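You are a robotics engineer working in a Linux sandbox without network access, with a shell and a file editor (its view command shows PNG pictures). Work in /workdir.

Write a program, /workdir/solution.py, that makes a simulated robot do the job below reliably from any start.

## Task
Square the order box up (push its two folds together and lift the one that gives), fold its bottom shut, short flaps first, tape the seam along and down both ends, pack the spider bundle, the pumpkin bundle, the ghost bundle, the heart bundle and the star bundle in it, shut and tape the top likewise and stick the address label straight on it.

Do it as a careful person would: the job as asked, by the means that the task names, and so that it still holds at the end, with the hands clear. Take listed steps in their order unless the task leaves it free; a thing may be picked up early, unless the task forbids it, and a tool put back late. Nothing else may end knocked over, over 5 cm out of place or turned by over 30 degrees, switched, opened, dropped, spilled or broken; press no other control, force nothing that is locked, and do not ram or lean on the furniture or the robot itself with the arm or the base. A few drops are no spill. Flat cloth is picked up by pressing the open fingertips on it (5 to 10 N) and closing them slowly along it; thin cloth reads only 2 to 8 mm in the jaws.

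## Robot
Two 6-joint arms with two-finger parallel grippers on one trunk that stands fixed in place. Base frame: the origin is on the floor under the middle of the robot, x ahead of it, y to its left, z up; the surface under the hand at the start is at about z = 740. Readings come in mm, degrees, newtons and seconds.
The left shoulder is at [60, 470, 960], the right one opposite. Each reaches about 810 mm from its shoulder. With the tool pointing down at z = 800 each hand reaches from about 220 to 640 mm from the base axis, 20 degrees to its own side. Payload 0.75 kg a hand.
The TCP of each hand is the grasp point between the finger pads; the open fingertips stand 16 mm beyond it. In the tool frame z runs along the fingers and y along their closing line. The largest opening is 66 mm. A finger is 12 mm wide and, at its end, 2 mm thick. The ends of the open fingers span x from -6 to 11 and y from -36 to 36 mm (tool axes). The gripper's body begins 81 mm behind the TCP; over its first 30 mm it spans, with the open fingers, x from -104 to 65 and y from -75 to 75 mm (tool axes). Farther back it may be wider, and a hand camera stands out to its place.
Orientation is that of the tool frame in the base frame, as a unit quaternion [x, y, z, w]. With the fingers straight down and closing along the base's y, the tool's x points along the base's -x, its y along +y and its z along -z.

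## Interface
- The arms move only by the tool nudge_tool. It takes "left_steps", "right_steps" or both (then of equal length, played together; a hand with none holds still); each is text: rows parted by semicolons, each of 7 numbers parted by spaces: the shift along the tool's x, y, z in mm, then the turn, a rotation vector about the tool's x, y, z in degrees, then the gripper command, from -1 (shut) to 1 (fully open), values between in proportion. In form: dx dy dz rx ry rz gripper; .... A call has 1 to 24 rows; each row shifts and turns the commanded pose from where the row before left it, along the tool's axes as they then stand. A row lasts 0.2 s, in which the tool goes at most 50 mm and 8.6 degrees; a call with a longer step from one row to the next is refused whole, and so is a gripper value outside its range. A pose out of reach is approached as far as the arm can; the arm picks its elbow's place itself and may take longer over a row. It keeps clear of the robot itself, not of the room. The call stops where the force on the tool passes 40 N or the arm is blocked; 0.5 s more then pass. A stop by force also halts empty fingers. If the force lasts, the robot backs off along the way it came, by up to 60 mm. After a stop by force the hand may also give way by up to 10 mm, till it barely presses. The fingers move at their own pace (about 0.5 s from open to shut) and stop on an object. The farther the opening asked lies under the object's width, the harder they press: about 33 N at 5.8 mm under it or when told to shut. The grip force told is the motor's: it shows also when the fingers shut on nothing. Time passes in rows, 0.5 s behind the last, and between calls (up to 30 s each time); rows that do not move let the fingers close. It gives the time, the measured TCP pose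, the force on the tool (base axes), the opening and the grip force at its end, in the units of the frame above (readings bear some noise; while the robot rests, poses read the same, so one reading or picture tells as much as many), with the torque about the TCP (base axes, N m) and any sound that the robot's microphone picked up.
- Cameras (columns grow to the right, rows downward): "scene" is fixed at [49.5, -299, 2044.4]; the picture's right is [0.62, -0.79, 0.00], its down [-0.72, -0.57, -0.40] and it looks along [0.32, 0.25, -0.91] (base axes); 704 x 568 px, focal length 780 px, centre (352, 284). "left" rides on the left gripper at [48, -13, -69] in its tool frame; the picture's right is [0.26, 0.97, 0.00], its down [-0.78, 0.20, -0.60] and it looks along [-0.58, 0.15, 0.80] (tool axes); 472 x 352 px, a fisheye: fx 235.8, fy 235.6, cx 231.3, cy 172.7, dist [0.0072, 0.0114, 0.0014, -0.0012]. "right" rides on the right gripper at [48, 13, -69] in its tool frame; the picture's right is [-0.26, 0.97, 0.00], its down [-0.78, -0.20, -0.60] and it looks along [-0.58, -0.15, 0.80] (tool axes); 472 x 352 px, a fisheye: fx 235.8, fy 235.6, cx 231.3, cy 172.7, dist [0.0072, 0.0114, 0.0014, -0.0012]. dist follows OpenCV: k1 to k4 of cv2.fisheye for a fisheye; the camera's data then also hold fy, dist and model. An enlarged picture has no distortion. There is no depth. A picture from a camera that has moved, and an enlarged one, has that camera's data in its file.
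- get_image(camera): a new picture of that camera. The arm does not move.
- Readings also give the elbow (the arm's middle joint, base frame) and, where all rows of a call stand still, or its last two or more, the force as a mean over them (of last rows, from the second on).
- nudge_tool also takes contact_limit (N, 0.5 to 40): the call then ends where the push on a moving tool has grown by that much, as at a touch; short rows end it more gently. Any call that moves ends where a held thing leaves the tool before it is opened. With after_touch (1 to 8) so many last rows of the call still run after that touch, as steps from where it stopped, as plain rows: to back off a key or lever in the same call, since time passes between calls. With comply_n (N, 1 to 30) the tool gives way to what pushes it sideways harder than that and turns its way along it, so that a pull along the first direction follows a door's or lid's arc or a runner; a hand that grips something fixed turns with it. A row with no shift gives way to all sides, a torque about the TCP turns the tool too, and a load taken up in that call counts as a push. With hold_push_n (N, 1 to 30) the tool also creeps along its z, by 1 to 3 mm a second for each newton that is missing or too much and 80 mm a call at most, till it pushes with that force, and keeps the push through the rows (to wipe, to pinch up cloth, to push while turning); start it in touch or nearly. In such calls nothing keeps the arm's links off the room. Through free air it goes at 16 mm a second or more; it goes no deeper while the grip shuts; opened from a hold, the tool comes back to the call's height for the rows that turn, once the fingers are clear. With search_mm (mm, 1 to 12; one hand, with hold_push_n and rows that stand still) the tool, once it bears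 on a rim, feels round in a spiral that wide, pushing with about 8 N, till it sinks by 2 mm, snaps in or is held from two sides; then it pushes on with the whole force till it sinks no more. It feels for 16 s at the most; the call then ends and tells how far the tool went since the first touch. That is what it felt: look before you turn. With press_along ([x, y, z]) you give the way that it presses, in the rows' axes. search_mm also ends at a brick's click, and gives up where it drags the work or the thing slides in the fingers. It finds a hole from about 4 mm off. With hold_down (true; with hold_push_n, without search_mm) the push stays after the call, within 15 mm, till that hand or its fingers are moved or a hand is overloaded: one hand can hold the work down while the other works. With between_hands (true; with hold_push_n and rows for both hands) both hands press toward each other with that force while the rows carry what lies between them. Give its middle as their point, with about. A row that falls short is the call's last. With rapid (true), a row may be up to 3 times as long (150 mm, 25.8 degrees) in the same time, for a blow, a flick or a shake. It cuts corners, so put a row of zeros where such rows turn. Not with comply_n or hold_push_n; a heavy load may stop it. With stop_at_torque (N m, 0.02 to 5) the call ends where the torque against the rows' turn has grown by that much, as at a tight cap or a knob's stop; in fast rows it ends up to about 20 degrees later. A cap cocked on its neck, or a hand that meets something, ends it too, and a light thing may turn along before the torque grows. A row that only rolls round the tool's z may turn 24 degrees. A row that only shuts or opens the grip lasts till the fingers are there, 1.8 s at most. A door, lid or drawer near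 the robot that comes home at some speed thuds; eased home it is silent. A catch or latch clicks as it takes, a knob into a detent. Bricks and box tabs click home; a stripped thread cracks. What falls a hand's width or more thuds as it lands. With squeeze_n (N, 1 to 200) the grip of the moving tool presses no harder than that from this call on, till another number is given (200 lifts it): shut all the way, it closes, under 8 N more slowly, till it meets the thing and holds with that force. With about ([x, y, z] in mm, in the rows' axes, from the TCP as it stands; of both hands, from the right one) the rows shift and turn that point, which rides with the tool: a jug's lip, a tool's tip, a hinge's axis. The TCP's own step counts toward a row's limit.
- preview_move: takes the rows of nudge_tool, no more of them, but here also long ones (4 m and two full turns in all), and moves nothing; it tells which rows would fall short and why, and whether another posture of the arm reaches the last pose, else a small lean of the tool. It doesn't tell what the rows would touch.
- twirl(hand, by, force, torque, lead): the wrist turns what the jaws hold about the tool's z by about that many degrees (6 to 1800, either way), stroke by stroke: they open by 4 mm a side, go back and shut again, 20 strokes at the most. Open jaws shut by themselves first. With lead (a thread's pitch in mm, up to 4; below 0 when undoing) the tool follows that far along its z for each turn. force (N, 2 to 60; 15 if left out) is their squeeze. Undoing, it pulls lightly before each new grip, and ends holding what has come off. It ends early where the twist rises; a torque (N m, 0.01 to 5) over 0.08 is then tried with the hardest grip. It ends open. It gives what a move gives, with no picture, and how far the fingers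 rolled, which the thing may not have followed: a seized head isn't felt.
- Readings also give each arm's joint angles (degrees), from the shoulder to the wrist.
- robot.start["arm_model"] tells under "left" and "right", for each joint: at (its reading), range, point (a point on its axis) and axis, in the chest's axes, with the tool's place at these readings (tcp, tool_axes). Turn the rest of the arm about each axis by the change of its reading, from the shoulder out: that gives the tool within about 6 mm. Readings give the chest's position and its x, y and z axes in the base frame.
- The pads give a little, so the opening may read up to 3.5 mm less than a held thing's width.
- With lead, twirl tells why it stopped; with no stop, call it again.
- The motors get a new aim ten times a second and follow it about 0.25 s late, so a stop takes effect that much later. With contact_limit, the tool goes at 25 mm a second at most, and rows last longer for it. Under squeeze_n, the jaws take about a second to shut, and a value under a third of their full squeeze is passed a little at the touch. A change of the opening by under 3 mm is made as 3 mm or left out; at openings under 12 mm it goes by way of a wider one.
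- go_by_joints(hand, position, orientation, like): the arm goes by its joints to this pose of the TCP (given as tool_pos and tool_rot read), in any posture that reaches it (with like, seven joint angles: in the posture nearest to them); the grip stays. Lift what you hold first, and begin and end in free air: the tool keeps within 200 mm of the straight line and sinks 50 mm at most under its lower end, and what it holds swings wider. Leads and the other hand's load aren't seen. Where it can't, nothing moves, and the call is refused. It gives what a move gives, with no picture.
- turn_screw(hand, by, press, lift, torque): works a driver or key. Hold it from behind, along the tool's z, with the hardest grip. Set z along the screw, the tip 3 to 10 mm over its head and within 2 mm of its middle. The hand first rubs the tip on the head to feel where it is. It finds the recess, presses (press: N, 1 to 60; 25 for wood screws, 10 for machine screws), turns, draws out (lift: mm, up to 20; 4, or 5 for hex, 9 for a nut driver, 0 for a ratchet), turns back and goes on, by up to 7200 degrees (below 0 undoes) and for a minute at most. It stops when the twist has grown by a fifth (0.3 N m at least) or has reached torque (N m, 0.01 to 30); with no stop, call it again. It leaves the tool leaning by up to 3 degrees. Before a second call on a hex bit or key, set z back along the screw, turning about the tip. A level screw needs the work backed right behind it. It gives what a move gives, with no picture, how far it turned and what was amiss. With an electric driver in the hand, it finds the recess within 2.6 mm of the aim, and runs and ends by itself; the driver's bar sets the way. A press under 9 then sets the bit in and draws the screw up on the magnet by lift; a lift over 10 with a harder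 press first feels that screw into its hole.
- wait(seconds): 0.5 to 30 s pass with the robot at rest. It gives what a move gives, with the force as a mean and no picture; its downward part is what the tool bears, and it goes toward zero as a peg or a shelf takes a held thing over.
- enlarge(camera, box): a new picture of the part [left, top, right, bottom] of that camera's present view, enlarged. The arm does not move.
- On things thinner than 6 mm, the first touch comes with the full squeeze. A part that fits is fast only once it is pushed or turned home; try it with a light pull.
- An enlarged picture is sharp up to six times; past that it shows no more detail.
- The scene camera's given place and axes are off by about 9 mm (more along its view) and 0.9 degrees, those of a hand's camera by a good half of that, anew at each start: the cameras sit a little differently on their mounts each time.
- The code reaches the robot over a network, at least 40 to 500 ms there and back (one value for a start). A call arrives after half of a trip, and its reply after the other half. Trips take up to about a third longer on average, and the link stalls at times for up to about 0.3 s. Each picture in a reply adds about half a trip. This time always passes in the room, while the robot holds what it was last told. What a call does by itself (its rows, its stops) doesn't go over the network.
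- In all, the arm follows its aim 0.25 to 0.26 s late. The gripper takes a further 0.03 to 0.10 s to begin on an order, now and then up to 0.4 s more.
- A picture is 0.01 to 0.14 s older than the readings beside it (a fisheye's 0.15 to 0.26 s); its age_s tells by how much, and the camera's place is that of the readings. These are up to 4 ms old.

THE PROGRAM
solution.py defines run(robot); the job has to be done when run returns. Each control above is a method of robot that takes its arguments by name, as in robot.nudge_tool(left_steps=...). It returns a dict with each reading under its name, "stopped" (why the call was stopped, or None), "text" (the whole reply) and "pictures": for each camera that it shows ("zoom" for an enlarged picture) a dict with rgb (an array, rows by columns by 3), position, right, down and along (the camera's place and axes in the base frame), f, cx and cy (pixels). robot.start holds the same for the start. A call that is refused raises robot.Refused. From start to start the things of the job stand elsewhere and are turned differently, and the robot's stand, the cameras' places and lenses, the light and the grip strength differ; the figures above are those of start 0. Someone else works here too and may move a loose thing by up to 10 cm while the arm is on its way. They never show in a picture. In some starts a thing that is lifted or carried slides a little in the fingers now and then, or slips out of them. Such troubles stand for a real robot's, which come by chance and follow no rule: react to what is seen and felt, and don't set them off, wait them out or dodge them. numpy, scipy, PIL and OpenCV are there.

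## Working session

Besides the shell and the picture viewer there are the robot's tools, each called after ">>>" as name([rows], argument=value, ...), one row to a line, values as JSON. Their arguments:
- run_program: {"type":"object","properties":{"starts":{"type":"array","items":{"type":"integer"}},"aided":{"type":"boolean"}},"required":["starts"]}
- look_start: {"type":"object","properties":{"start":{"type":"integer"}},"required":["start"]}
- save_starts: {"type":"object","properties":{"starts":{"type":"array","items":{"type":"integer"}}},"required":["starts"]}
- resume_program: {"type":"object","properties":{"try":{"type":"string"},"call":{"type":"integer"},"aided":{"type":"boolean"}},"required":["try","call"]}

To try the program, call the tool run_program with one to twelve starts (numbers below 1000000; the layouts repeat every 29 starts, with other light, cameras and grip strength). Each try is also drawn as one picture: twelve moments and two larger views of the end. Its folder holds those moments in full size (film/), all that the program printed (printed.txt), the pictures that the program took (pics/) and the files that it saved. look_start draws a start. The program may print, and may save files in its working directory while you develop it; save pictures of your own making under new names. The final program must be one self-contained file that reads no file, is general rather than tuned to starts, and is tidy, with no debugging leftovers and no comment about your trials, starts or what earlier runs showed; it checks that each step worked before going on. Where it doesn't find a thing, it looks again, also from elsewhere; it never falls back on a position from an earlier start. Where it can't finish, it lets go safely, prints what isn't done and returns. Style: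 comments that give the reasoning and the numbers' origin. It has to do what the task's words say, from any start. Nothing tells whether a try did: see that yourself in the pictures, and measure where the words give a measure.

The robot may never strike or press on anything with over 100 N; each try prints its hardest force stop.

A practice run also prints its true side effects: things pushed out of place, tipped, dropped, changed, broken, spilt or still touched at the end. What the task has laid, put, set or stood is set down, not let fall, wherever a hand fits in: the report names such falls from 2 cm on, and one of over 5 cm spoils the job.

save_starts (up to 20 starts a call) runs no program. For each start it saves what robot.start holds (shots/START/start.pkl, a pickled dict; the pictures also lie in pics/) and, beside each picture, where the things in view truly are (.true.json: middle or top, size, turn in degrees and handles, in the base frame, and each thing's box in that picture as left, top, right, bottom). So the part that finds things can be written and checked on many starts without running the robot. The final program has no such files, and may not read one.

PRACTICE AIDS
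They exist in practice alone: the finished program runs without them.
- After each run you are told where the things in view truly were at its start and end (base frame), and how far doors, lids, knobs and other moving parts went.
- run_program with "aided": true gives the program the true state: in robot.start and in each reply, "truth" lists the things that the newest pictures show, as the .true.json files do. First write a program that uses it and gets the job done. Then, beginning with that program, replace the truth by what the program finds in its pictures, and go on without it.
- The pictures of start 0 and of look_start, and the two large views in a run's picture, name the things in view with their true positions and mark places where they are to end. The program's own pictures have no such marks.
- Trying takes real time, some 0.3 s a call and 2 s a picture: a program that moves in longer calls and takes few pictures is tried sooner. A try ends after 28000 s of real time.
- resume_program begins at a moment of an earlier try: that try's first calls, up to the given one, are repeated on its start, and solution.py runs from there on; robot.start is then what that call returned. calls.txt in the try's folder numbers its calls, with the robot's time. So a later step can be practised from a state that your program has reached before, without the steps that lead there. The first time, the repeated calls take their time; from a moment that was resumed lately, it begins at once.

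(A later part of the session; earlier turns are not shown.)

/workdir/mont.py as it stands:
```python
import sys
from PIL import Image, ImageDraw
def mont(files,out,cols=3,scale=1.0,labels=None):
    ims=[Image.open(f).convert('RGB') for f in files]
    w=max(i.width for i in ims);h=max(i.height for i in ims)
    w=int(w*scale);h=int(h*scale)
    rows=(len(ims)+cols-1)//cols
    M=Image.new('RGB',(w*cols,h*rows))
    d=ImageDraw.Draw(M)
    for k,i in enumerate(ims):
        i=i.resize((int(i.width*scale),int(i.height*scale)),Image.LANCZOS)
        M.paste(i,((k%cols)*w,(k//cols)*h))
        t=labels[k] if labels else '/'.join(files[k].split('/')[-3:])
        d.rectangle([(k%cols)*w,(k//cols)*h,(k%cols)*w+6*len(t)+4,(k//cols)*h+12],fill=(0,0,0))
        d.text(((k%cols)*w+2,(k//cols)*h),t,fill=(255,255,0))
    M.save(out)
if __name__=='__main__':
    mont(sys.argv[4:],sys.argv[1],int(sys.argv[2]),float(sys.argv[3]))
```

```bash
cd /workdir; sed -n 1,400p src/2_vision.py
```

```text
# ---------------------------------------------------------------- pictures

class View:
    """A picture with its lens. An 'eye' is the camera's Pose, its axes right, down and along."""

    def __init__(self, camera, picture):
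        self.camera = camera
        self.rgb = balanced(cv2.GaussianBlur(picture['rgb'].astype(np.float32), (0, 0), 0.7))
        u, _, v = np.linalg.svd(np.column_stack([picture['right'], picture['down'], picture['along']]))
        self.told = Pose(np.array(picture['position'], float), u @ v)
        self.focal = np.array([picture['f'], picture.get('fy', picture['f'])])
        self.centre = np.array([picture['cx'], picture['cy']])
        self.bulge = [*picture['dist'][::-1], 1] if picture.get('model') == 'fisheye' else None
        self.eye = self.told
        self.joints, self.play = None, 0
        self.free = np.ones(self.rgb.shape[:2], np.float32)

    def pixels(self, points, eye=None):
        eye = eye or self.eye
        d = (points - eye.p) @ eye.R
        if self.bulge is None:
            return self.centre + self.focal * d[..., :2] / np.maximum(d[..., 2:], 1)
        r = norm(d[..., :2])[..., None] + 1e-9
        t = np.minimum(np.arctan2(r, d[..., 2:]), 1.6)
        return self.centre + self.focal * d[..., :2] / r * t * np.polyval(self.bulge, t * t)

    def rays(self, pixels, eye=None):
        a = (pixels - self.centre) / self.focal
        r = norm(a)[..., None] + 1e-9
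        t = np.arctan(r)
        if self.bulge is not None:
            for _ in range(4):
                t = np.minimum(r, 1.6) / np.polyval(self.bulge, t * t)
        return np.concatenate([a / r * np.sin(t), np.cos(t)], axis=-1) @ (eye or self.eye).R.T

    def hide(self, points, grow):
        """Mark the hull of these points as showing the robot."""
        hull = np.zeros(self.free.shape, np.uint8)
        cv2.fillConvexPoly(hull, cv2.convexHull(self.pixels(points, self.told).round().astype(np.int32)), 1)
        self.free[cv2.dilate(hull, np.ones((grow, grow), np.uint8)) > 0] = 0

    def hide_balls(self, middles, radii):
        off = middles - self.eye.p
        for px, size, ahead in zip(self.pixels(middles), radii / norm(off), unit(off) @ self.eye.R[:, 2]):
            if ahead > 0.2:
                cv2.circle(self.free, tuple(px.round().astype(int)), int(self.focal[0] * min(size, 0.8)), 0, -1)

    def sample(self, pixels):
        """Colours at an array of pixels; NaN outside the picture and on the robot."""
        pixels = pixels.astype(np.float32)
        colour, free = (cv2.remap(image, pixels[..., 0], pixels[..., 1], cv2.INTER_LINEAR) for image in (self.rgb, self.free))
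        return np.where(free[..., None] > 0.99, colour, np.nan)


def log_ratio(rgb, a, b):
    """Ratios of channels hardly change with shade; the 8 grey levels calm the noise in the dark."""
    return np.log((rgb[..., a] + 8) / (rgb[..., b] + 8))


def balanced(rgb):
    """Take out colour cast and exposure: what is bright and nearly grey, mostly the table, becomes a grey of 140."""
    some = rgb[::4, ::4].reshape(-1, 3)
    grey = some[(np.abs(log_ratio(some, 0, 2)) < 0.26) & (some.min(1) > 85)]
    if len(grey) < 200:
        return rgb
    brightness = grey.mean(1, keepdims=True)
    return rgb / np.median(grey / brightness, axis=0) * (140 / np.median(brightness))


def ramp(value, low, high):
    return np.clip((value - low) / (high - low), 0, 1)


def card_like(rgb):
    """ln(red/blue) is within 0.15 of zero for the grey table, and 0.5 to 1 for card."""
    return ramp(log_ratio(rgb, 0, 2), 0.05, 0.55)


def red_like(rgb):
    """The gun's red falls off from red to green only; card and orange cloth fall off evenly down to blue."""
    return ramp(log_ratio(rgb, 0, 1) - log_ratio(rgb, 1, 2), 0.2, 0.6)


def tape_like(rgb):
    """ln(green/blue) is about 0.4 for card and over 1 for the orange tape."""
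    return ramp(log_ratio(rgb, 1, 2), 0.4, 0.9)


def paper_like(rgb):
    return ramp(rgb.min(-1), 100, 175)


def board_like(rgb):
    """Darker than the table, or coloured like a bundle."""
    return np.maximum(1 - ramp(rgb.mean(-1), 88, 118), ramp(log_ratio(rgb, 0, 2), 0.1, 0.3))


class Outline(NamedTuple):
    """Points on a model's outline: on which solid, where on it, and their pixels and outward normals."""
    solid: np.ndarray
    spot: np.ndarray
    pixel: np.ndarray
    normal: np.ndarray

    def points(self, solids):
        return solids.middle[self.solid] + (solids.axes[self.solid] @ self.spot[..., None])[..., 0]

    def only(self, keep):
        return Outline(*(column[keep] for column in self))


def outline_of(solids, view, eye, spacing=8):
    """Sample every edge of the solids, and keep what has solid on one side in the picture and none on the other."""
    rows = []
    for k, half in enumerate(solids.half):
        for a in range(3):
            n = int(2 * half[a] / spacing)
            for signs in itertools.product((-1, 1), repeat=2):
                spot = np.roll(np.column_stack([(np.arange(n) * 2 + 1) / max(n, 1) - 1, np.tile(signs, (n, 1))]), a, axis=1)
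                rows.append(np.column_stack([np.full(n, k), np.full(n, a), spot * half]))
    rows = np.vstack(rows)
    solid, axis = rows[:, :2].astype(int).T
    points = Outline(solid, rows[:, 2:], None, None).points(solids)
    pixel = view.pixels(points, eye)
    normal = unit((view.pixels(points + solids.axes[solid, :, axis], eye) - pixel)[:, ::-1] * [1, -1] + 1e-9)
    line = Outline(solid, rows[:, 2:], pixel, normal).only(np.isfinite(view.sample(pixel[None])[0, :, 0]))
    if not len(line.solid):
        return line
    probes = line.pixel[:, None] + np.array([-4, -0.4, 0.4, 4])[:, None] * line.normal[:, None]
    covered = np.isfinite(solids.depth(eye.p, view.rays(probes, eye)))
    inward = (covered == [0, 0, 1, 1]).all(1)
    line.normal[inward] *= -1
    return line.only(inward | (covered == [1, 1, 0, 0]).all(1))


def find_edges(view, line, likeness, reach):
    """Move each outline point along its normal to the nearest step from the thing to something else."""
    s = np.arange(-reach - 3, reach + 3.1, 0.5)
    rgb = view.sample(line.pixel[:, None] + s[:, None] * line.normal[:, None])
    windows = np.lib.stride_tricks.sliding_window_view(rgb, 13, axis=1)
    inner, outer = windows[..., :4].mean(-1), windows[..., -4:].mean(-1)
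    step = np.nan_to_num(likeness(inner) - likeness(outer)) > 0.4
    # The edge lies where the colour is halfway between both sides: the area under the profile tells where.
    change = (inner - outer)[..., None]
    share = ((windows - outer[..., None]) * change).sum(2) / ((change ** 2).sum(2) + 1e-6)
    off = np.nan_to_num(share.sum(-1) / 2 - 3.25, nan=9)
    cost = np.where(step & (np.abs(off) < 0.6), np.abs(s[6:-6] + off), np.inf)
    rows, best = np.arange(len(cost)), cost.argmin(1)
    found = line._replace(pixel=line.pixel + (s[6:-6][best] + off[rows, best])[:, None] * line.normal)
    return found.only(np.isfinite(cost[rows, best]))


class Fit(NamedTuple):
    x: np.ndarray
    covariance: np.ndarray
    points: int         # outline points in sight
    share: float        # the part of them that lies on an edge in the picture
    surprise: float     # how far the result is from the prior, as a squared Mahalanobis distance

    @property
    def good(self):
        return self.points > 25 and self.share > 0.6 and self.surprise < 60


def fit_outline(views, solids_at, eyes_at, likeness, prior, covariance, start=None, reaches=(20, 13, 8, 5, 3, 3)):
    """Bring a model's outline onto the edges in the views, weighed against a Gaussian prior on its parameters.

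    The search for edges narrows from round to round, and what stays far off counts less and less.
    """
    x = np.array(prior if start is None else start, float)
    information = np.linalg.inv(covariance)
    for reach in reaches:
        solids, eyes = solids_at(x), eyes_at(x)
        lines = [outline_of(solids, view, eye) for view, eye in zip(views, eyes)]
        edges = [find_edges(view, line, likeness, reach) if len(line.solid) else line for view, line in zip(views, lines)]

        def misses(x):
            solids = solids_at(x)
            return np.concatenate([((view.pixels(edge.points(solids), eye) - edge.pixel) * edge.normal).sum(1)
                                   for view, eye, edge in zip(views, eyes_at(x), edges)])

        miss = misses(x)
        slope = np.column_stack([(misses(x + 0.01 * e) - miss) / 0.01 for e in np.eye(len(x))])
        scale, step = max(reach / 4, 0.8), np.zeros(len(x))
        for _ in range(6):
            weight = 1 / (1 + ((miss + slope @ step) / scale) ** 2) / max(scale, 2) ** 2
            normal = slope.T @ (slope * weight[:, None]) + information
            step = -np.linalg.solve(normal, slope.T @ (weight * miss) + information @ (x - prior))
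        x += step
    points = sum(len(line.solid) for line in lines)
    share = (np.abs(miss + slope @ step) < 1.5).sum() / max(points, 1)
    return Fit(x, np.linalg.inv(normal), points, share, (x - prior) @ information @ (x - prior))


def rough_shift(views, solids, middle, likeness, mm, deg):
    """Try shifts and turns of a thing on the table; gives (x, y, yaw) of the one whose outline shows best."""
    shifts = np.linspace(-mm, mm, 2 * math.ceil(mm / 7) + 1)
    shifts = np.array(list(itertools.product(shifts, shifts, [0])))
    yaws = np.linspace(-deg, deg, 2 * math.ceil(deg / 4) + 1)
    score = -0.02 * (norm(shifts) / mm)[None] - 0.02 * np.abs(yaws / deg)[:, None]
    for view in views:
        line = outline_of(solids, view, view.eye, 16)
        if len(line.solid) < 5:
            continue
        points = line.points(solids)
        # Probes 6 mm to either side of the outline, fixed to the thing, bridge the gaps of the grid.
        aside = view.rays(line.pixel + line.normal) - view.rays(line.pixel)
        for i, yaw in enumerate(yaws):
            inner, outer = (likeness(view.sample(view.pixels(
                (points + side * unit(aside) - middle) @ spin(2, yaw).T + middle + shifts[:, None]))) for side in (-6, 6))
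            score[i] += np.nan_to_num(inner - outer).mean(1)
    i, j = np.unravel_index(score.argmax(), score.shape)
    return np.array([*shifts[j, :2], yaws[i]])


class Plan:
    """Views laid onto a level plane, so that lengths and angles on it can be read off.
    What lies in or behind the screen, as one view sees it, is left to the others."""

    def __init__(self, views, middle, size, mm, screen=None):
        self.mm, self.origin = mm, np.array([middle[0] - size[0] / 2, middle[1] - size[1] / 2, middle[2]])
        i, j = np.meshgrid(np.arange(0, size[0], mm), np.arange(0, size[1], mm))
        points = self.points = self.origin + np.stack([i, j, 0 * i], axis=-1)
        self.rgb, best = np.full(points.shape, np.nan, np.float32), np.zeros(i.shape)
        for view in views:
            # Each point is taken from the view that looks down on it most steeply.
            rgb, steep = view.sample(view.pixels(points)), unit(view.eye.p - points)[..., 2]
            better = np.isfinite(rgb[..., 0]) & (steep > best)
            if screen is not None:
                better &= screen.depth(view.eye.p, points - view.eye.p) > 1
            self.rgb[better], best[better] = rgb[better], steep[better]

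    def point(self, column, row):
        return self.origin + [column * self.mm, row * self.mm, 0]

    def best_match(self, image, polygons, yaws, rim=14, depth=200, within=math.inf):
        """Place (x, y, yaw) and score (1 at best) where the image is 0 on a rim round the polygons, and 1 that deep in.
        It is sought within so many mm of the plan's middle."""
        image = np.nan_to_num(2 * image - 1).astype(np.float32)
        allowed = (norm(self.points - self.points.mean((0, 1))) < within).astype(np.uint8)
        r = int((max(norm(polygon).max() for polygon in polygons) + rim) / self.mm) + 2
        inside = np.zeros((8 * r + 4, 8 * r + 4), np.uint8)         # drawn four times as fine
        for polygon in polygons:
            cv2.fillPoly(inside, [(4 * (polygon / self.mm + r) + 1.5).round().astype(np.int32)], 1)
        around = (cv2.distanceTransform(1 - inside, cv2.DIST_L2, 5) < 4 * rim / self.mm) & (inside == 0)
        inside = inside * (cv2.distanceTransform(inside, cv2.DIST_L2, 5) < 4 * depth / self.mm)
        kernel = cv2.resize(8 * (inside / inside.sum() - around / around.sum()), None, fx=0.25, fy=0.25, interpolation=cv2.INTER_AREA)
        best = (None, -2)
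        for yaw in yaws:
            turned = cv2.warpAffine(kernel, cv2.getRotationMatrix2D((r, r), -float(yaw), 1), kernel.shape)
            _, score, _, at = cv2.minMaxLoc(cv2.filter2D(image, -1, turned, borderType=cv2.BORDER_CONSTANT), allowed)
            if score > best[1]:
                best = (np.array([*self.point(*at)[:2], yaw]), score)
        return best


def at_place(solids, place):
    return solids.placed(np.array([*place[:2], 0]), spin(2, place[2]))


def refine(views, solids, likeness, place):
    """The place (x, y, yaw) of a thing from its outline, starting some mm off; None if the outline does not show."""
    fit = fit_outline(views, lambda x: at_place(solids, x), lambda x: [view.eye for view in views], likeness,
                      place, np.diag([15.0, 15.0, 6.0]) ** 2, reaches=(13, 8, 5, 3, 3))
    return fit.x if fit.good else None


# ---------------------------------------------------------------- what is known of the robot's errors and the box

# Where the top corner of an open finger shows in its camera, on the plane of the fingertips (tool axes).
FINGER_CORNER = np.array([8.2, 33.6, 0.0])


class Rig:
    """One Gaussian estimate of the errors in the readings, and of where the box stands.

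    The box has known sizes and stands on a known table, so every picture of it measures the camera's true pose.
    For each arm: offsets of the six joints, shift and turn of the shoulder, shift and turn of the camera's mount.
    The spreads follow the robot's description (some mm, and 2 to 6 degrees at the hand, mostly from the wrist).
    """
    PART = {'left': np.arange(18), 'right': np.arange(18, 36), 'scene': np.arange(36, 42), 'box': np.arange(42, 45)}
    ARM_SPREAD = [0.8, 0.6, 0.6, 2.2, 1.8, 1.8, 4, 4, 4, 0.5, 0.8, 0.3, 5, 5, 5, 0.4, 0.4, 0.4]
    PLAY = 0.25     # degrees by which each joint may lie off its reading from one picture to the next

    def __init__(self):
        self.x = np.zeros(45)
        self.covariance = np.diag(np.array(2 * self.ARM_SPREAD + [9, 9, 14, 0.6, 0.6, 0.6] + [100, 100, 30], float) ** 2)

    def tool(self, hand, q, x=None):
        """Where the fingertips truly are when the joints read q."""
        error = (self.x if x is None else x)[self.PART[hand]]
        pose, base = forward(hand, q + error[:6]), turn(error[9:12])
        return Pose(SHOULDER[hand] + error[6:9] + base @ (pose.p - SHOULDER[hand]), base @ pose.R)

    def joints(self, hand, pose):
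        """What the joints will read when the fingertips truly are at this pose; None if it is out of reach."""
        error = self.x[self.PART[hand]]
        back = turn(-error[9:12])
        q = inverse(hand, Pose(SHOULDER[hand] + back @ (pose.p - SHOULDER[hand] - error[6:9]), back @ pose.R))
        return None if q is None else q - error[:6]

    def eye(self, view, x=None, play=0):
        error = (self.x if x is None else x)[self.PART[view.camera]]
        if view.camera == 'scene':
            return Pose(view.told.p + error[:3], turn(error[3:]) @ view.told.R)
        read, true = forward(view.camera, view.joints), self.tool(view.camera, view.joints + play, x)
        return Pose(true.p + true.R @ (read.R.T @ (view.told.p - read.p) + error[12:15]),
                    true.R @ turn(error[15:]) @ read.R.T @ view.told.R)

    def update(self, miss, spread):
        """A Kalman step: miss(x) would be zero but for noise of that spread. An unlikely miss is left out."""
        now = miss(self.x)
        slope = np.column_stack([(miss(self.x + 0.01 * e) - now) / 0.01 for e in np.eye(len(self.x))])
        weight = np.linalg.inv(slope @ self.covariance @ slope.T + spread ** 2 * np.eye(len(now)))
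        if now @ weight @ now < 25:
            gain = self.covariance @ slope.T @ weight
            self.x -= gain @ now
            self.covariance -= gain @ slope @ self.covariance

    def see_fingers(self, views):
        """The open fingers' top corners tell how the camera sits. Only the fingers are dark in all of the views."""
        view, read = views[0], forward(views[0].camera, views[0].joints)
        brightest = np.max([v.rgb.mean(-1) / np.percentile(v.rgb, 75) for v in views], axis=0).astype(np.float32)
        for side in (-1, 1):
            spots = np.stack(np.meshgrid(np.arange(-14, 32, 0.2), side * np.arange(12, 64, 0.2), 0, indexing='ij'), -1)[:, :, 0]
            pixels = view.pixels(read.p + spots @ read.R.T, view.told).astype(np.float32)
            shade = cv2.remap(brightest, pixels[..., 0], pixels[..., 1], cv2.INTER_LINEAR)
            patches = cv2.connectedComponents(np.uint8(shade < np.percentile(shade, (3, 60)).mean()))[1]
            finger = patches == np.bincount(patches[patches > 0], minlength=1).argmax()
            corner = pixels[finger][(spots[finger] @ [1, -0.2 * side, 0]).argmax()]

            def miss(x):
                tool = self.tool(view.camera, view.joints, x)
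                return view.pixels(tool.p + tool.R @ (FINGER_CORNER * [1, side, 1]), self.eye(view, x)) - corner
            self.update(miss, 1.2)


# The box, as measured in the pictures: inside 220 x 150, walls 90 high, flaps 75 long, card 3.5 thick.
# The long flaps are hinged one thickness farther out than the short ones, so that they lie on top.
HALF_LONG, HALF_WIDE, CARD, FLAP = 110.0, 75.0, 3.5, 75.0
LONG_HINGE, SHORT_HINGE = 46.5, 42.75       # from the walls' middle
FLAT = 2.0                                  # the angle between the walls of the flat box


class Box:
    """The box's shape. Its x runs along the long walls and its z toward the end that is being worked on.

    The flaps' angles (0 straight, 90 shut) go round: long at -y, short at +x, long at +y, short at -x.
    """

    def __init__(self):
        self.lying = True
        self.shear = FLAT
        self.flaps = np.zeros(4)
        self.far_flaps = 0.0

    @staticmethod
    def upright():
        """Square and open, standing on its shut bottom."""
        box = Box()
        box.lying, box.shear, box.far_flaps = False, 90.0, 90.0
        return box

    def axes(self, yaw):
        return spin(2, yaw) @ spin(0, 90 if self.lying else 0)

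    def middle(self, place, shear=None):
        """A lying box is placed by its lowest wall, which stays put while the others swing."""
        if self.lying:
            swing = heading(self.shear if shear is None else shear) * HALF_WIDE
            return np.array([*place[:2], TABLE + CARD]) + self.axes(place[2]) @ swing
        return np.array([*place[:2], TABLE + LONG_HINGE + max(FLAP * cos(self.far_flaps) - 0.8, CARD / 2)])

    def panels(self, place, change=np.zeros(8)):
        """Walls and flaps at (x, y, yaw); change: of height, two tilts, shear and the four flaps."""
        shear = self.shear + change[3]
        across, items = heading(shear), []
        sides = ((-HALF_WIDE * across, X, HALF_LONG, LONG_HINGE), (HALF_LONG * X, across, HALF_WIDE, SHORT_HINGE),
                 (HALF_WIDE * across, -X, HALF_LONG, LONG_HINGE), (-HALF_LONG * X, -across, HALF_WIDE, SHORT_HINGE))
        for (inner, along, half, hinge), angle in zip(sides, self.flaps + change[4:]):
            out = np.array([along[1], -along[0], 0])
            wall = inner + out * CARD / 2
            items.append((wall, np.array([along, -out, Z]).T, (half + 1, CARD / 2, hinge - 0.5)))
            for end, a in ((Z, angle), (-Z, self.far_flaps)):
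                way, face = end * cos(a) - out * sin(a), out * cos(a) + end * sin(a)
                items.append((wall + end * hinge + way * (FLAP - 0.6) / 2, np.array([along, face, way]).T,
                              (half - 2, CARD / 2, (FLAP - 0.6) / 2)))
        return Solids.of(items).placed(self.middle(place, shear) + change[0] * Z,
                                       turn([change[1], change[2], 0]) @ self.axes(place[2]))


def fit_box(rig, box, views, moved=(0, 0), shear=1.0, flaps=3.0, tilt=0.4):
    """Fit the box in the views and, if it is found, improve the rig's estimate and the box's shape.

    moved: mm and degrees by which it may have slid; shear, flaps, tilt: the degrees by which these are unsure.
    If it does not fit well there, it is sought as far off as someone may have pushed it.
    """
    cameras = list(dict.fromkeys(view.camera for view in views))
    used = np.concatenate([Rig.PART[name] for name in ['box'] + cameras])
    n = len(used)
```

```bash
cd /workdir; python3 mont.py v/a.png 4 1 runs/088_start216/pics/{484_zoom,485_zoom,487_left,493_left}.png runs/088_start220/pics/{581_zoom,582_zoom,584_left,590_left}.png; ls runs/088_start217/pics | grep png | tr '\n' ' '
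```

```text
000_left.png 000_right.png 000_scene.png 005_scene.png 006_scene.png 007_zoom.png 010_left.png 014_left.png 017_left.png 019_left.png 022_left.png 028_right.png 032_right.png 035_right.png 037_right.png 040_right.png 045_left.png 046_right.png 047_zoom.png 053_left.png 054_right.png 055_zoom.png 059_left.png 060_right.png 061_zoom.png 086_zoom.png 091_left.png 092_zoom.png 100_zoom.png 101_right.png 104_right.png 105_zoom.png 115_zoom.png 116_right.png 121_left.png 122_right.png 123_zoom.png 131_left.png 132_right.png 133_zoom.png 137_left.png 138_right.png 139_zoom.png 149_left.png 150_right.png 151_zoom.png 156_left.png 157_right.png 158_zoom.png 168_scene.png 170_left.png 173_right.png 179_left.png 180_right.png 181_zoom.png 191_scene.png 193_left.png 196_right.png 201_left.png 202_right.png 203_zoom.png 213_scene.png 215_left.png 218_right.png 223_left.png 224_right.png 225_zoom.png 235_scene.png 237_left.png 240_right.png 245_left.png 246_right.png 247_zoom.png 
```

View /workdir/v/a.png

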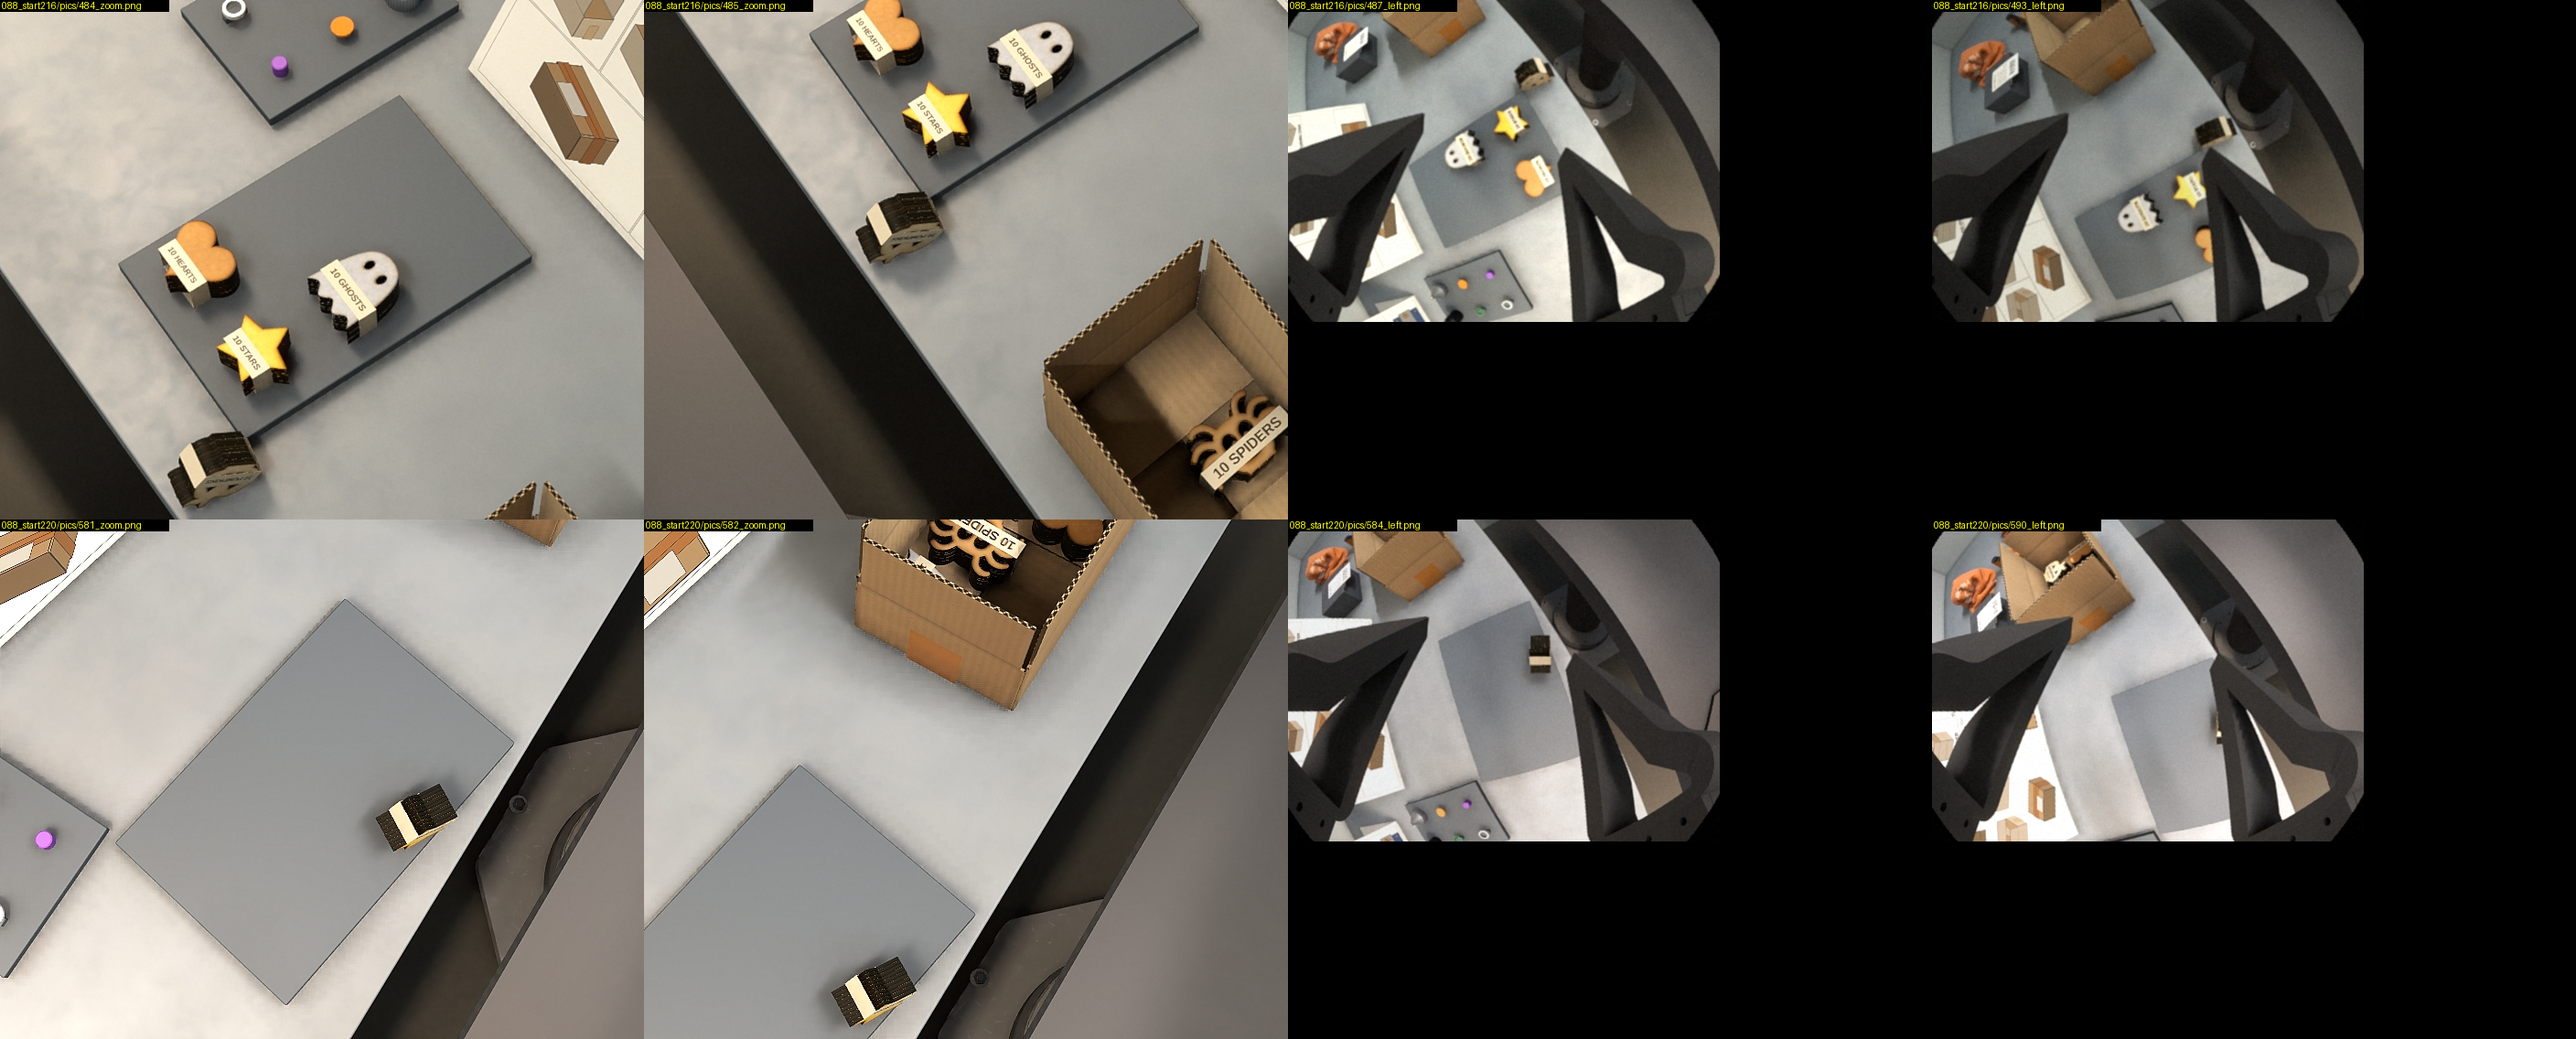

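```bash
cd /workdir; python3 mont.py v/a.png 3 1 runs/088_start217/pics/{156_left,157_right,158_zoom,179_left,180_right,181_zoom}.png; sed -n 400,441p src/2_vision.py; grep -n "Bundle\b" -B1 -A75 src/4_things.py | sed -n 1,130p
```

```text
    n = len(used)
    extra = np.r_[0.7 + 2 * tilt, tilt, tilt, shear, np.broadcast_to(flaps, 4), np.repeat([Rig.PLAY + view.play for view in views], 6)]
    prior = np.r_[rig.x[used], 0 * extra]
    cache = {}

    def solids_at(x):
        key = (*x[:3], *x[n:n + 8])
        if key not in cache:
            cache[key] = box.panels(x[:3], x[n:n + 8])
        return cache[key]

    def eyes_at(x):
        full = rig.x.copy()
        full[used] = x[:n]
        return [rig.eye(view, full, play) for view, play in zip(views, x[n + 8:].reshape(-1, 6))]

    def attempt(mm, deg):
        known = rig.covariance + np.diag(np.r_[np.zeros(42), mm, mm, deg] / 2) ** 2
        covariance = np.diag(np.r_[np.zeros(n), extra ** 2])
        covariance[:n, :n] = known[np.ix_(used, used)]
        start = prior.copy()
        if mm > 10:
            start[:3] += rough_shift(views, solids_at(prior), np.r_[prior[:2], 0], card_like, mm, deg)
        return fit_outline(views, solids_at, eyes_at, card_like, prior, covariance, start), known

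    fit, known = attempt(*moved)
    if fit.share < 0.85 or not fit.good:
        wide = attempt(*np.maximum(moved, (120, 32)))
        # A short piece of the outline would fit in many places.
        if wide[0].points > 100 and wide[0].good * wide[0].share > fit.good * fit.share:
            fit, known = wide
    if fit.good:
        # The rest of the estimate follows through its correlation with what was fitted.
        before = known[np.ix_(used, used)]
        gain = known[:, used] @ np.linalg.inv(before)
        rig.x += gain @ (fit.x - prior)[:n]
        rig.covariance = known + gain @ (fit.covariance[:n, :n] - before) @ gain.T
        box.shear += fit.x[n + 3]
        box.flaps = box.flaps + fit.x[n + 4:n + 8]
        for view, eye in zip(views, eyes_at(fit.x)):
            view.eye = eye
    return fit
36-
37:class Bundle(NamedTuple):
38-    name: str
39-    closing: float      # the way in which it is narrow enough for the fingers: 0 along its paper band, 90 across
40-    length: float       # at right angles to that
41-    flat: float         # how far off its middle, across the band, its sides are parallel or notched
42-    slot: tuple         # its place in the box: column along the long walls, and far (1) or near (-1) row
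43-    half: tuple         # the right half of its top's outline, as x, y, x, y ...
44-    only_right: tuple = ()
45-
46-    @property
47-    def outline(self):
48-        half = np.reshape(self.half, (-1, 2))
49-        return np.vstack([np.reshape(self.half[:-4] + self.only_right + self.half[-4:], (-1, 2)), half[::-1] * [-1, 1]])
50-
51-
52-BUNDLES = (
53:    Bundle('spider', 90, 80, 0, (0, 1), (12, -27, 18, -19, 41, -19, 41, -2, 30, 2, 20, 1, 19, 3, 26, 9, 38, 7, 38, 10, 30, 15,
54-                                         18, 9, 13, 14, 18, 20, 28, 22, 26, 26, 16, 25, 9, 15)),
55:    Bundle('pumpkin', 0, 62, -8, (1, 1), (14, -30, 15, -25, 28, -18, 28, -2, 23, 9, 16, 16, 5, 18, 2, 30), (21, 20, 21, 26, 16, 23, 7, 23)),
56:    Bundle('ghost', 0, 65, -8, (-1, 1), (0, -25, 10, -32, 19, -25, 27, -30, 28, -3, 25, -1, 20, 19, 13, 28, 4, 32)),
57:    Bundle('heart', 90, 61, 0, (1, -1), (0, -27, 4, -20, 23, -20, 23, -3, 29, 4, 30, 14, 24, 23, 16, 26, 9, 25, 0, 17)),
58:    Bundle('star', 0, 54, -7, (-1, -1), (0, -20, 18, -27, 17, -19, 21, -18, 21, -2, 29, 7, 10, 12, 0, 27)))
59-
60-PLATE = block((-300, -900, 0), (172, 900, 838))         # the robot's own
61-FAR_SIDE = block((650, -200, 0), (1500, 1200, 1010))    # where the instruction cards stand
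62-# On long ways the arms also keep above all that lies on the table, which is under 80 mm high.
63-ROOM = Solids.of([PLATE, FAR_SIDE, block((172, -1200, 0), (1500, 1200, TABLE + 80))])
64-# Where the hands' cameras first look for the board, the box, and the gun and the label.
65-LEFT_PART, MIDDLE_PART, RIGHT_PART = np.array([[440, 190, 770], [450, -100, 750], [470, -420, 780]], float)
66-
67-
68-def find_flat_box(views):
69-    plan = Plan(views, [450, -150, TABLE + 8], (640, 900), 3)
70-    return plan.best_match(card_like(plan.rgb), FLAT_BOX.footprints(), range(-177, 1, 3))
71-
72-
73-def find_board(views, box):
74-    """Other boards look much the same, but only this one is crowded with bright things narrower than 60 mm."""
75-    plan = Plan(views[:1], [450, 170, BOARD_TOP + BUNDLE_HEIGHT], (420, 700), 3)
76-    ground = cv2.morphologyEx(np.nan_to_num(plan.rgb[..., 0], nan=255), cv2.MORPH_OPEN, np.ones((20, 20)))
77-    bright = ramp(np.nan_to_num(plan.rgb[..., 0]) / (ground + 8), 1.3, 1.8)
78-    crowded = cv2.minMaxLoc(cv2.GaussianBlur(bright, (0, 0), 25, borderType=cv2.BORDER_CONSTANT))[3]
79-    plan = Plan(views, [*plan.point(*crowded)[:2], BOARD_TOP], (480, 480), 3)
80-    image = np.where(box.distance(plan.points) < 12, 0, board_like(plan.rgb))
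81-    return plan.best_match(image, BOARD.footprints(), range(-180, 0, 3), within=55)
82-
83-
84-def find_gun(views):
85-    plan = Plan(views, [430, -450, TABLE + 48], (560, 640), 3)
86-    return plan.best_match(red_like(plan.rgb), HANDLE.plus(HUB).footprints(), range(-90, 90, 3))
87-
88-
89-def find_label(views):
90-    plan = Plan(views, [600, -330, LABEL_HEIGHT], (400, 560), 2)
91-    return plan.best_match(paper_like(plan.rgb), LABEL.footprints(), range(-90, 90, 3))
92-
93-
94-def brightest(plan, channel, low=0.45, high=0.9):
95-    """Where a colour channel is the brightest within 20 mm, which holds in sun and shadow alike."""
96-    value = plan.rgb[..., channel]
97-    near = np.ones((int(40 / plan.mm),) * 2, np.uint8)
98-    return ramp(value / (cv2.dilate(cv2.GaussianBlur(np.nan_to_num(value), (0, 0), 2 / plan.mm), near) + 5), low, high)
99-
100-
101-def bundle_on_dark(plan):
102-    """On the board and in the shade of the box, the tops are the brightest in red."""
103-    return brightest(plan, 0)
104-
105-
106-def bundle_on_table(plan):
107-    """The table is as bright as they are; there it is their warm colour that tells, and their black sides."""
108-    return brightest(plan, 0, 0.3, 0.7) * (0.3 + 0.7 * ramp(log_ratio(plan.rgb, 0, 2), 0.02, 0.14))
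109-
110-
111-def refine_label(view, near, z):
112-    """Its place from a rough one; None if it is not there. In blue it stands out from card and tape, too.
113-    It scores over 0.7, and the empty feeder under 0.35."""
114-    plan = Plan([view], [*near[:2], z], (190, 190), 0.7)
115-    place, score = plan.best_match(brightest(plan, 2), LABEL.footprints(), near[2] + np.arange(-15, 15.1, 0.75), rim=4, depth=3)
116-    log('label', place, '%.2f' % score)
117-    return place if score > 0.45 else None
118-
119-
120-def find_bundles(plan, image, bundles):
121-    """Rough places and scores of these bundles in an image of the plan that is 1 on their tops.
122-    They are much alike, so the surest match goes first, and its spot is then closed to the others."""
123-    found, matches = {}, {}
124-    while len(found) < len(bundles):
125-        for bundle in set(bundles) - set(found) - set(matches):
126-            matches[bundle] = plan.best_match(image, [bundle.outline], range(0, 360, 5), rim=4, depth=4)
127-        best = max(matches, key=lambda bundle: matches[bundle][1])
128-        found[best], taken = matches[best], matches[best][0][:2]
129-        log('find', best.name, matches[best])
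130-        image[norm(plan.points[..., :2] - taken) < 30] = np.nan
131-        matches = {bundle: match for bundle, match in matches.items() if norm(match[0][:2] - taken) > 45}
132-    return found
133-
```

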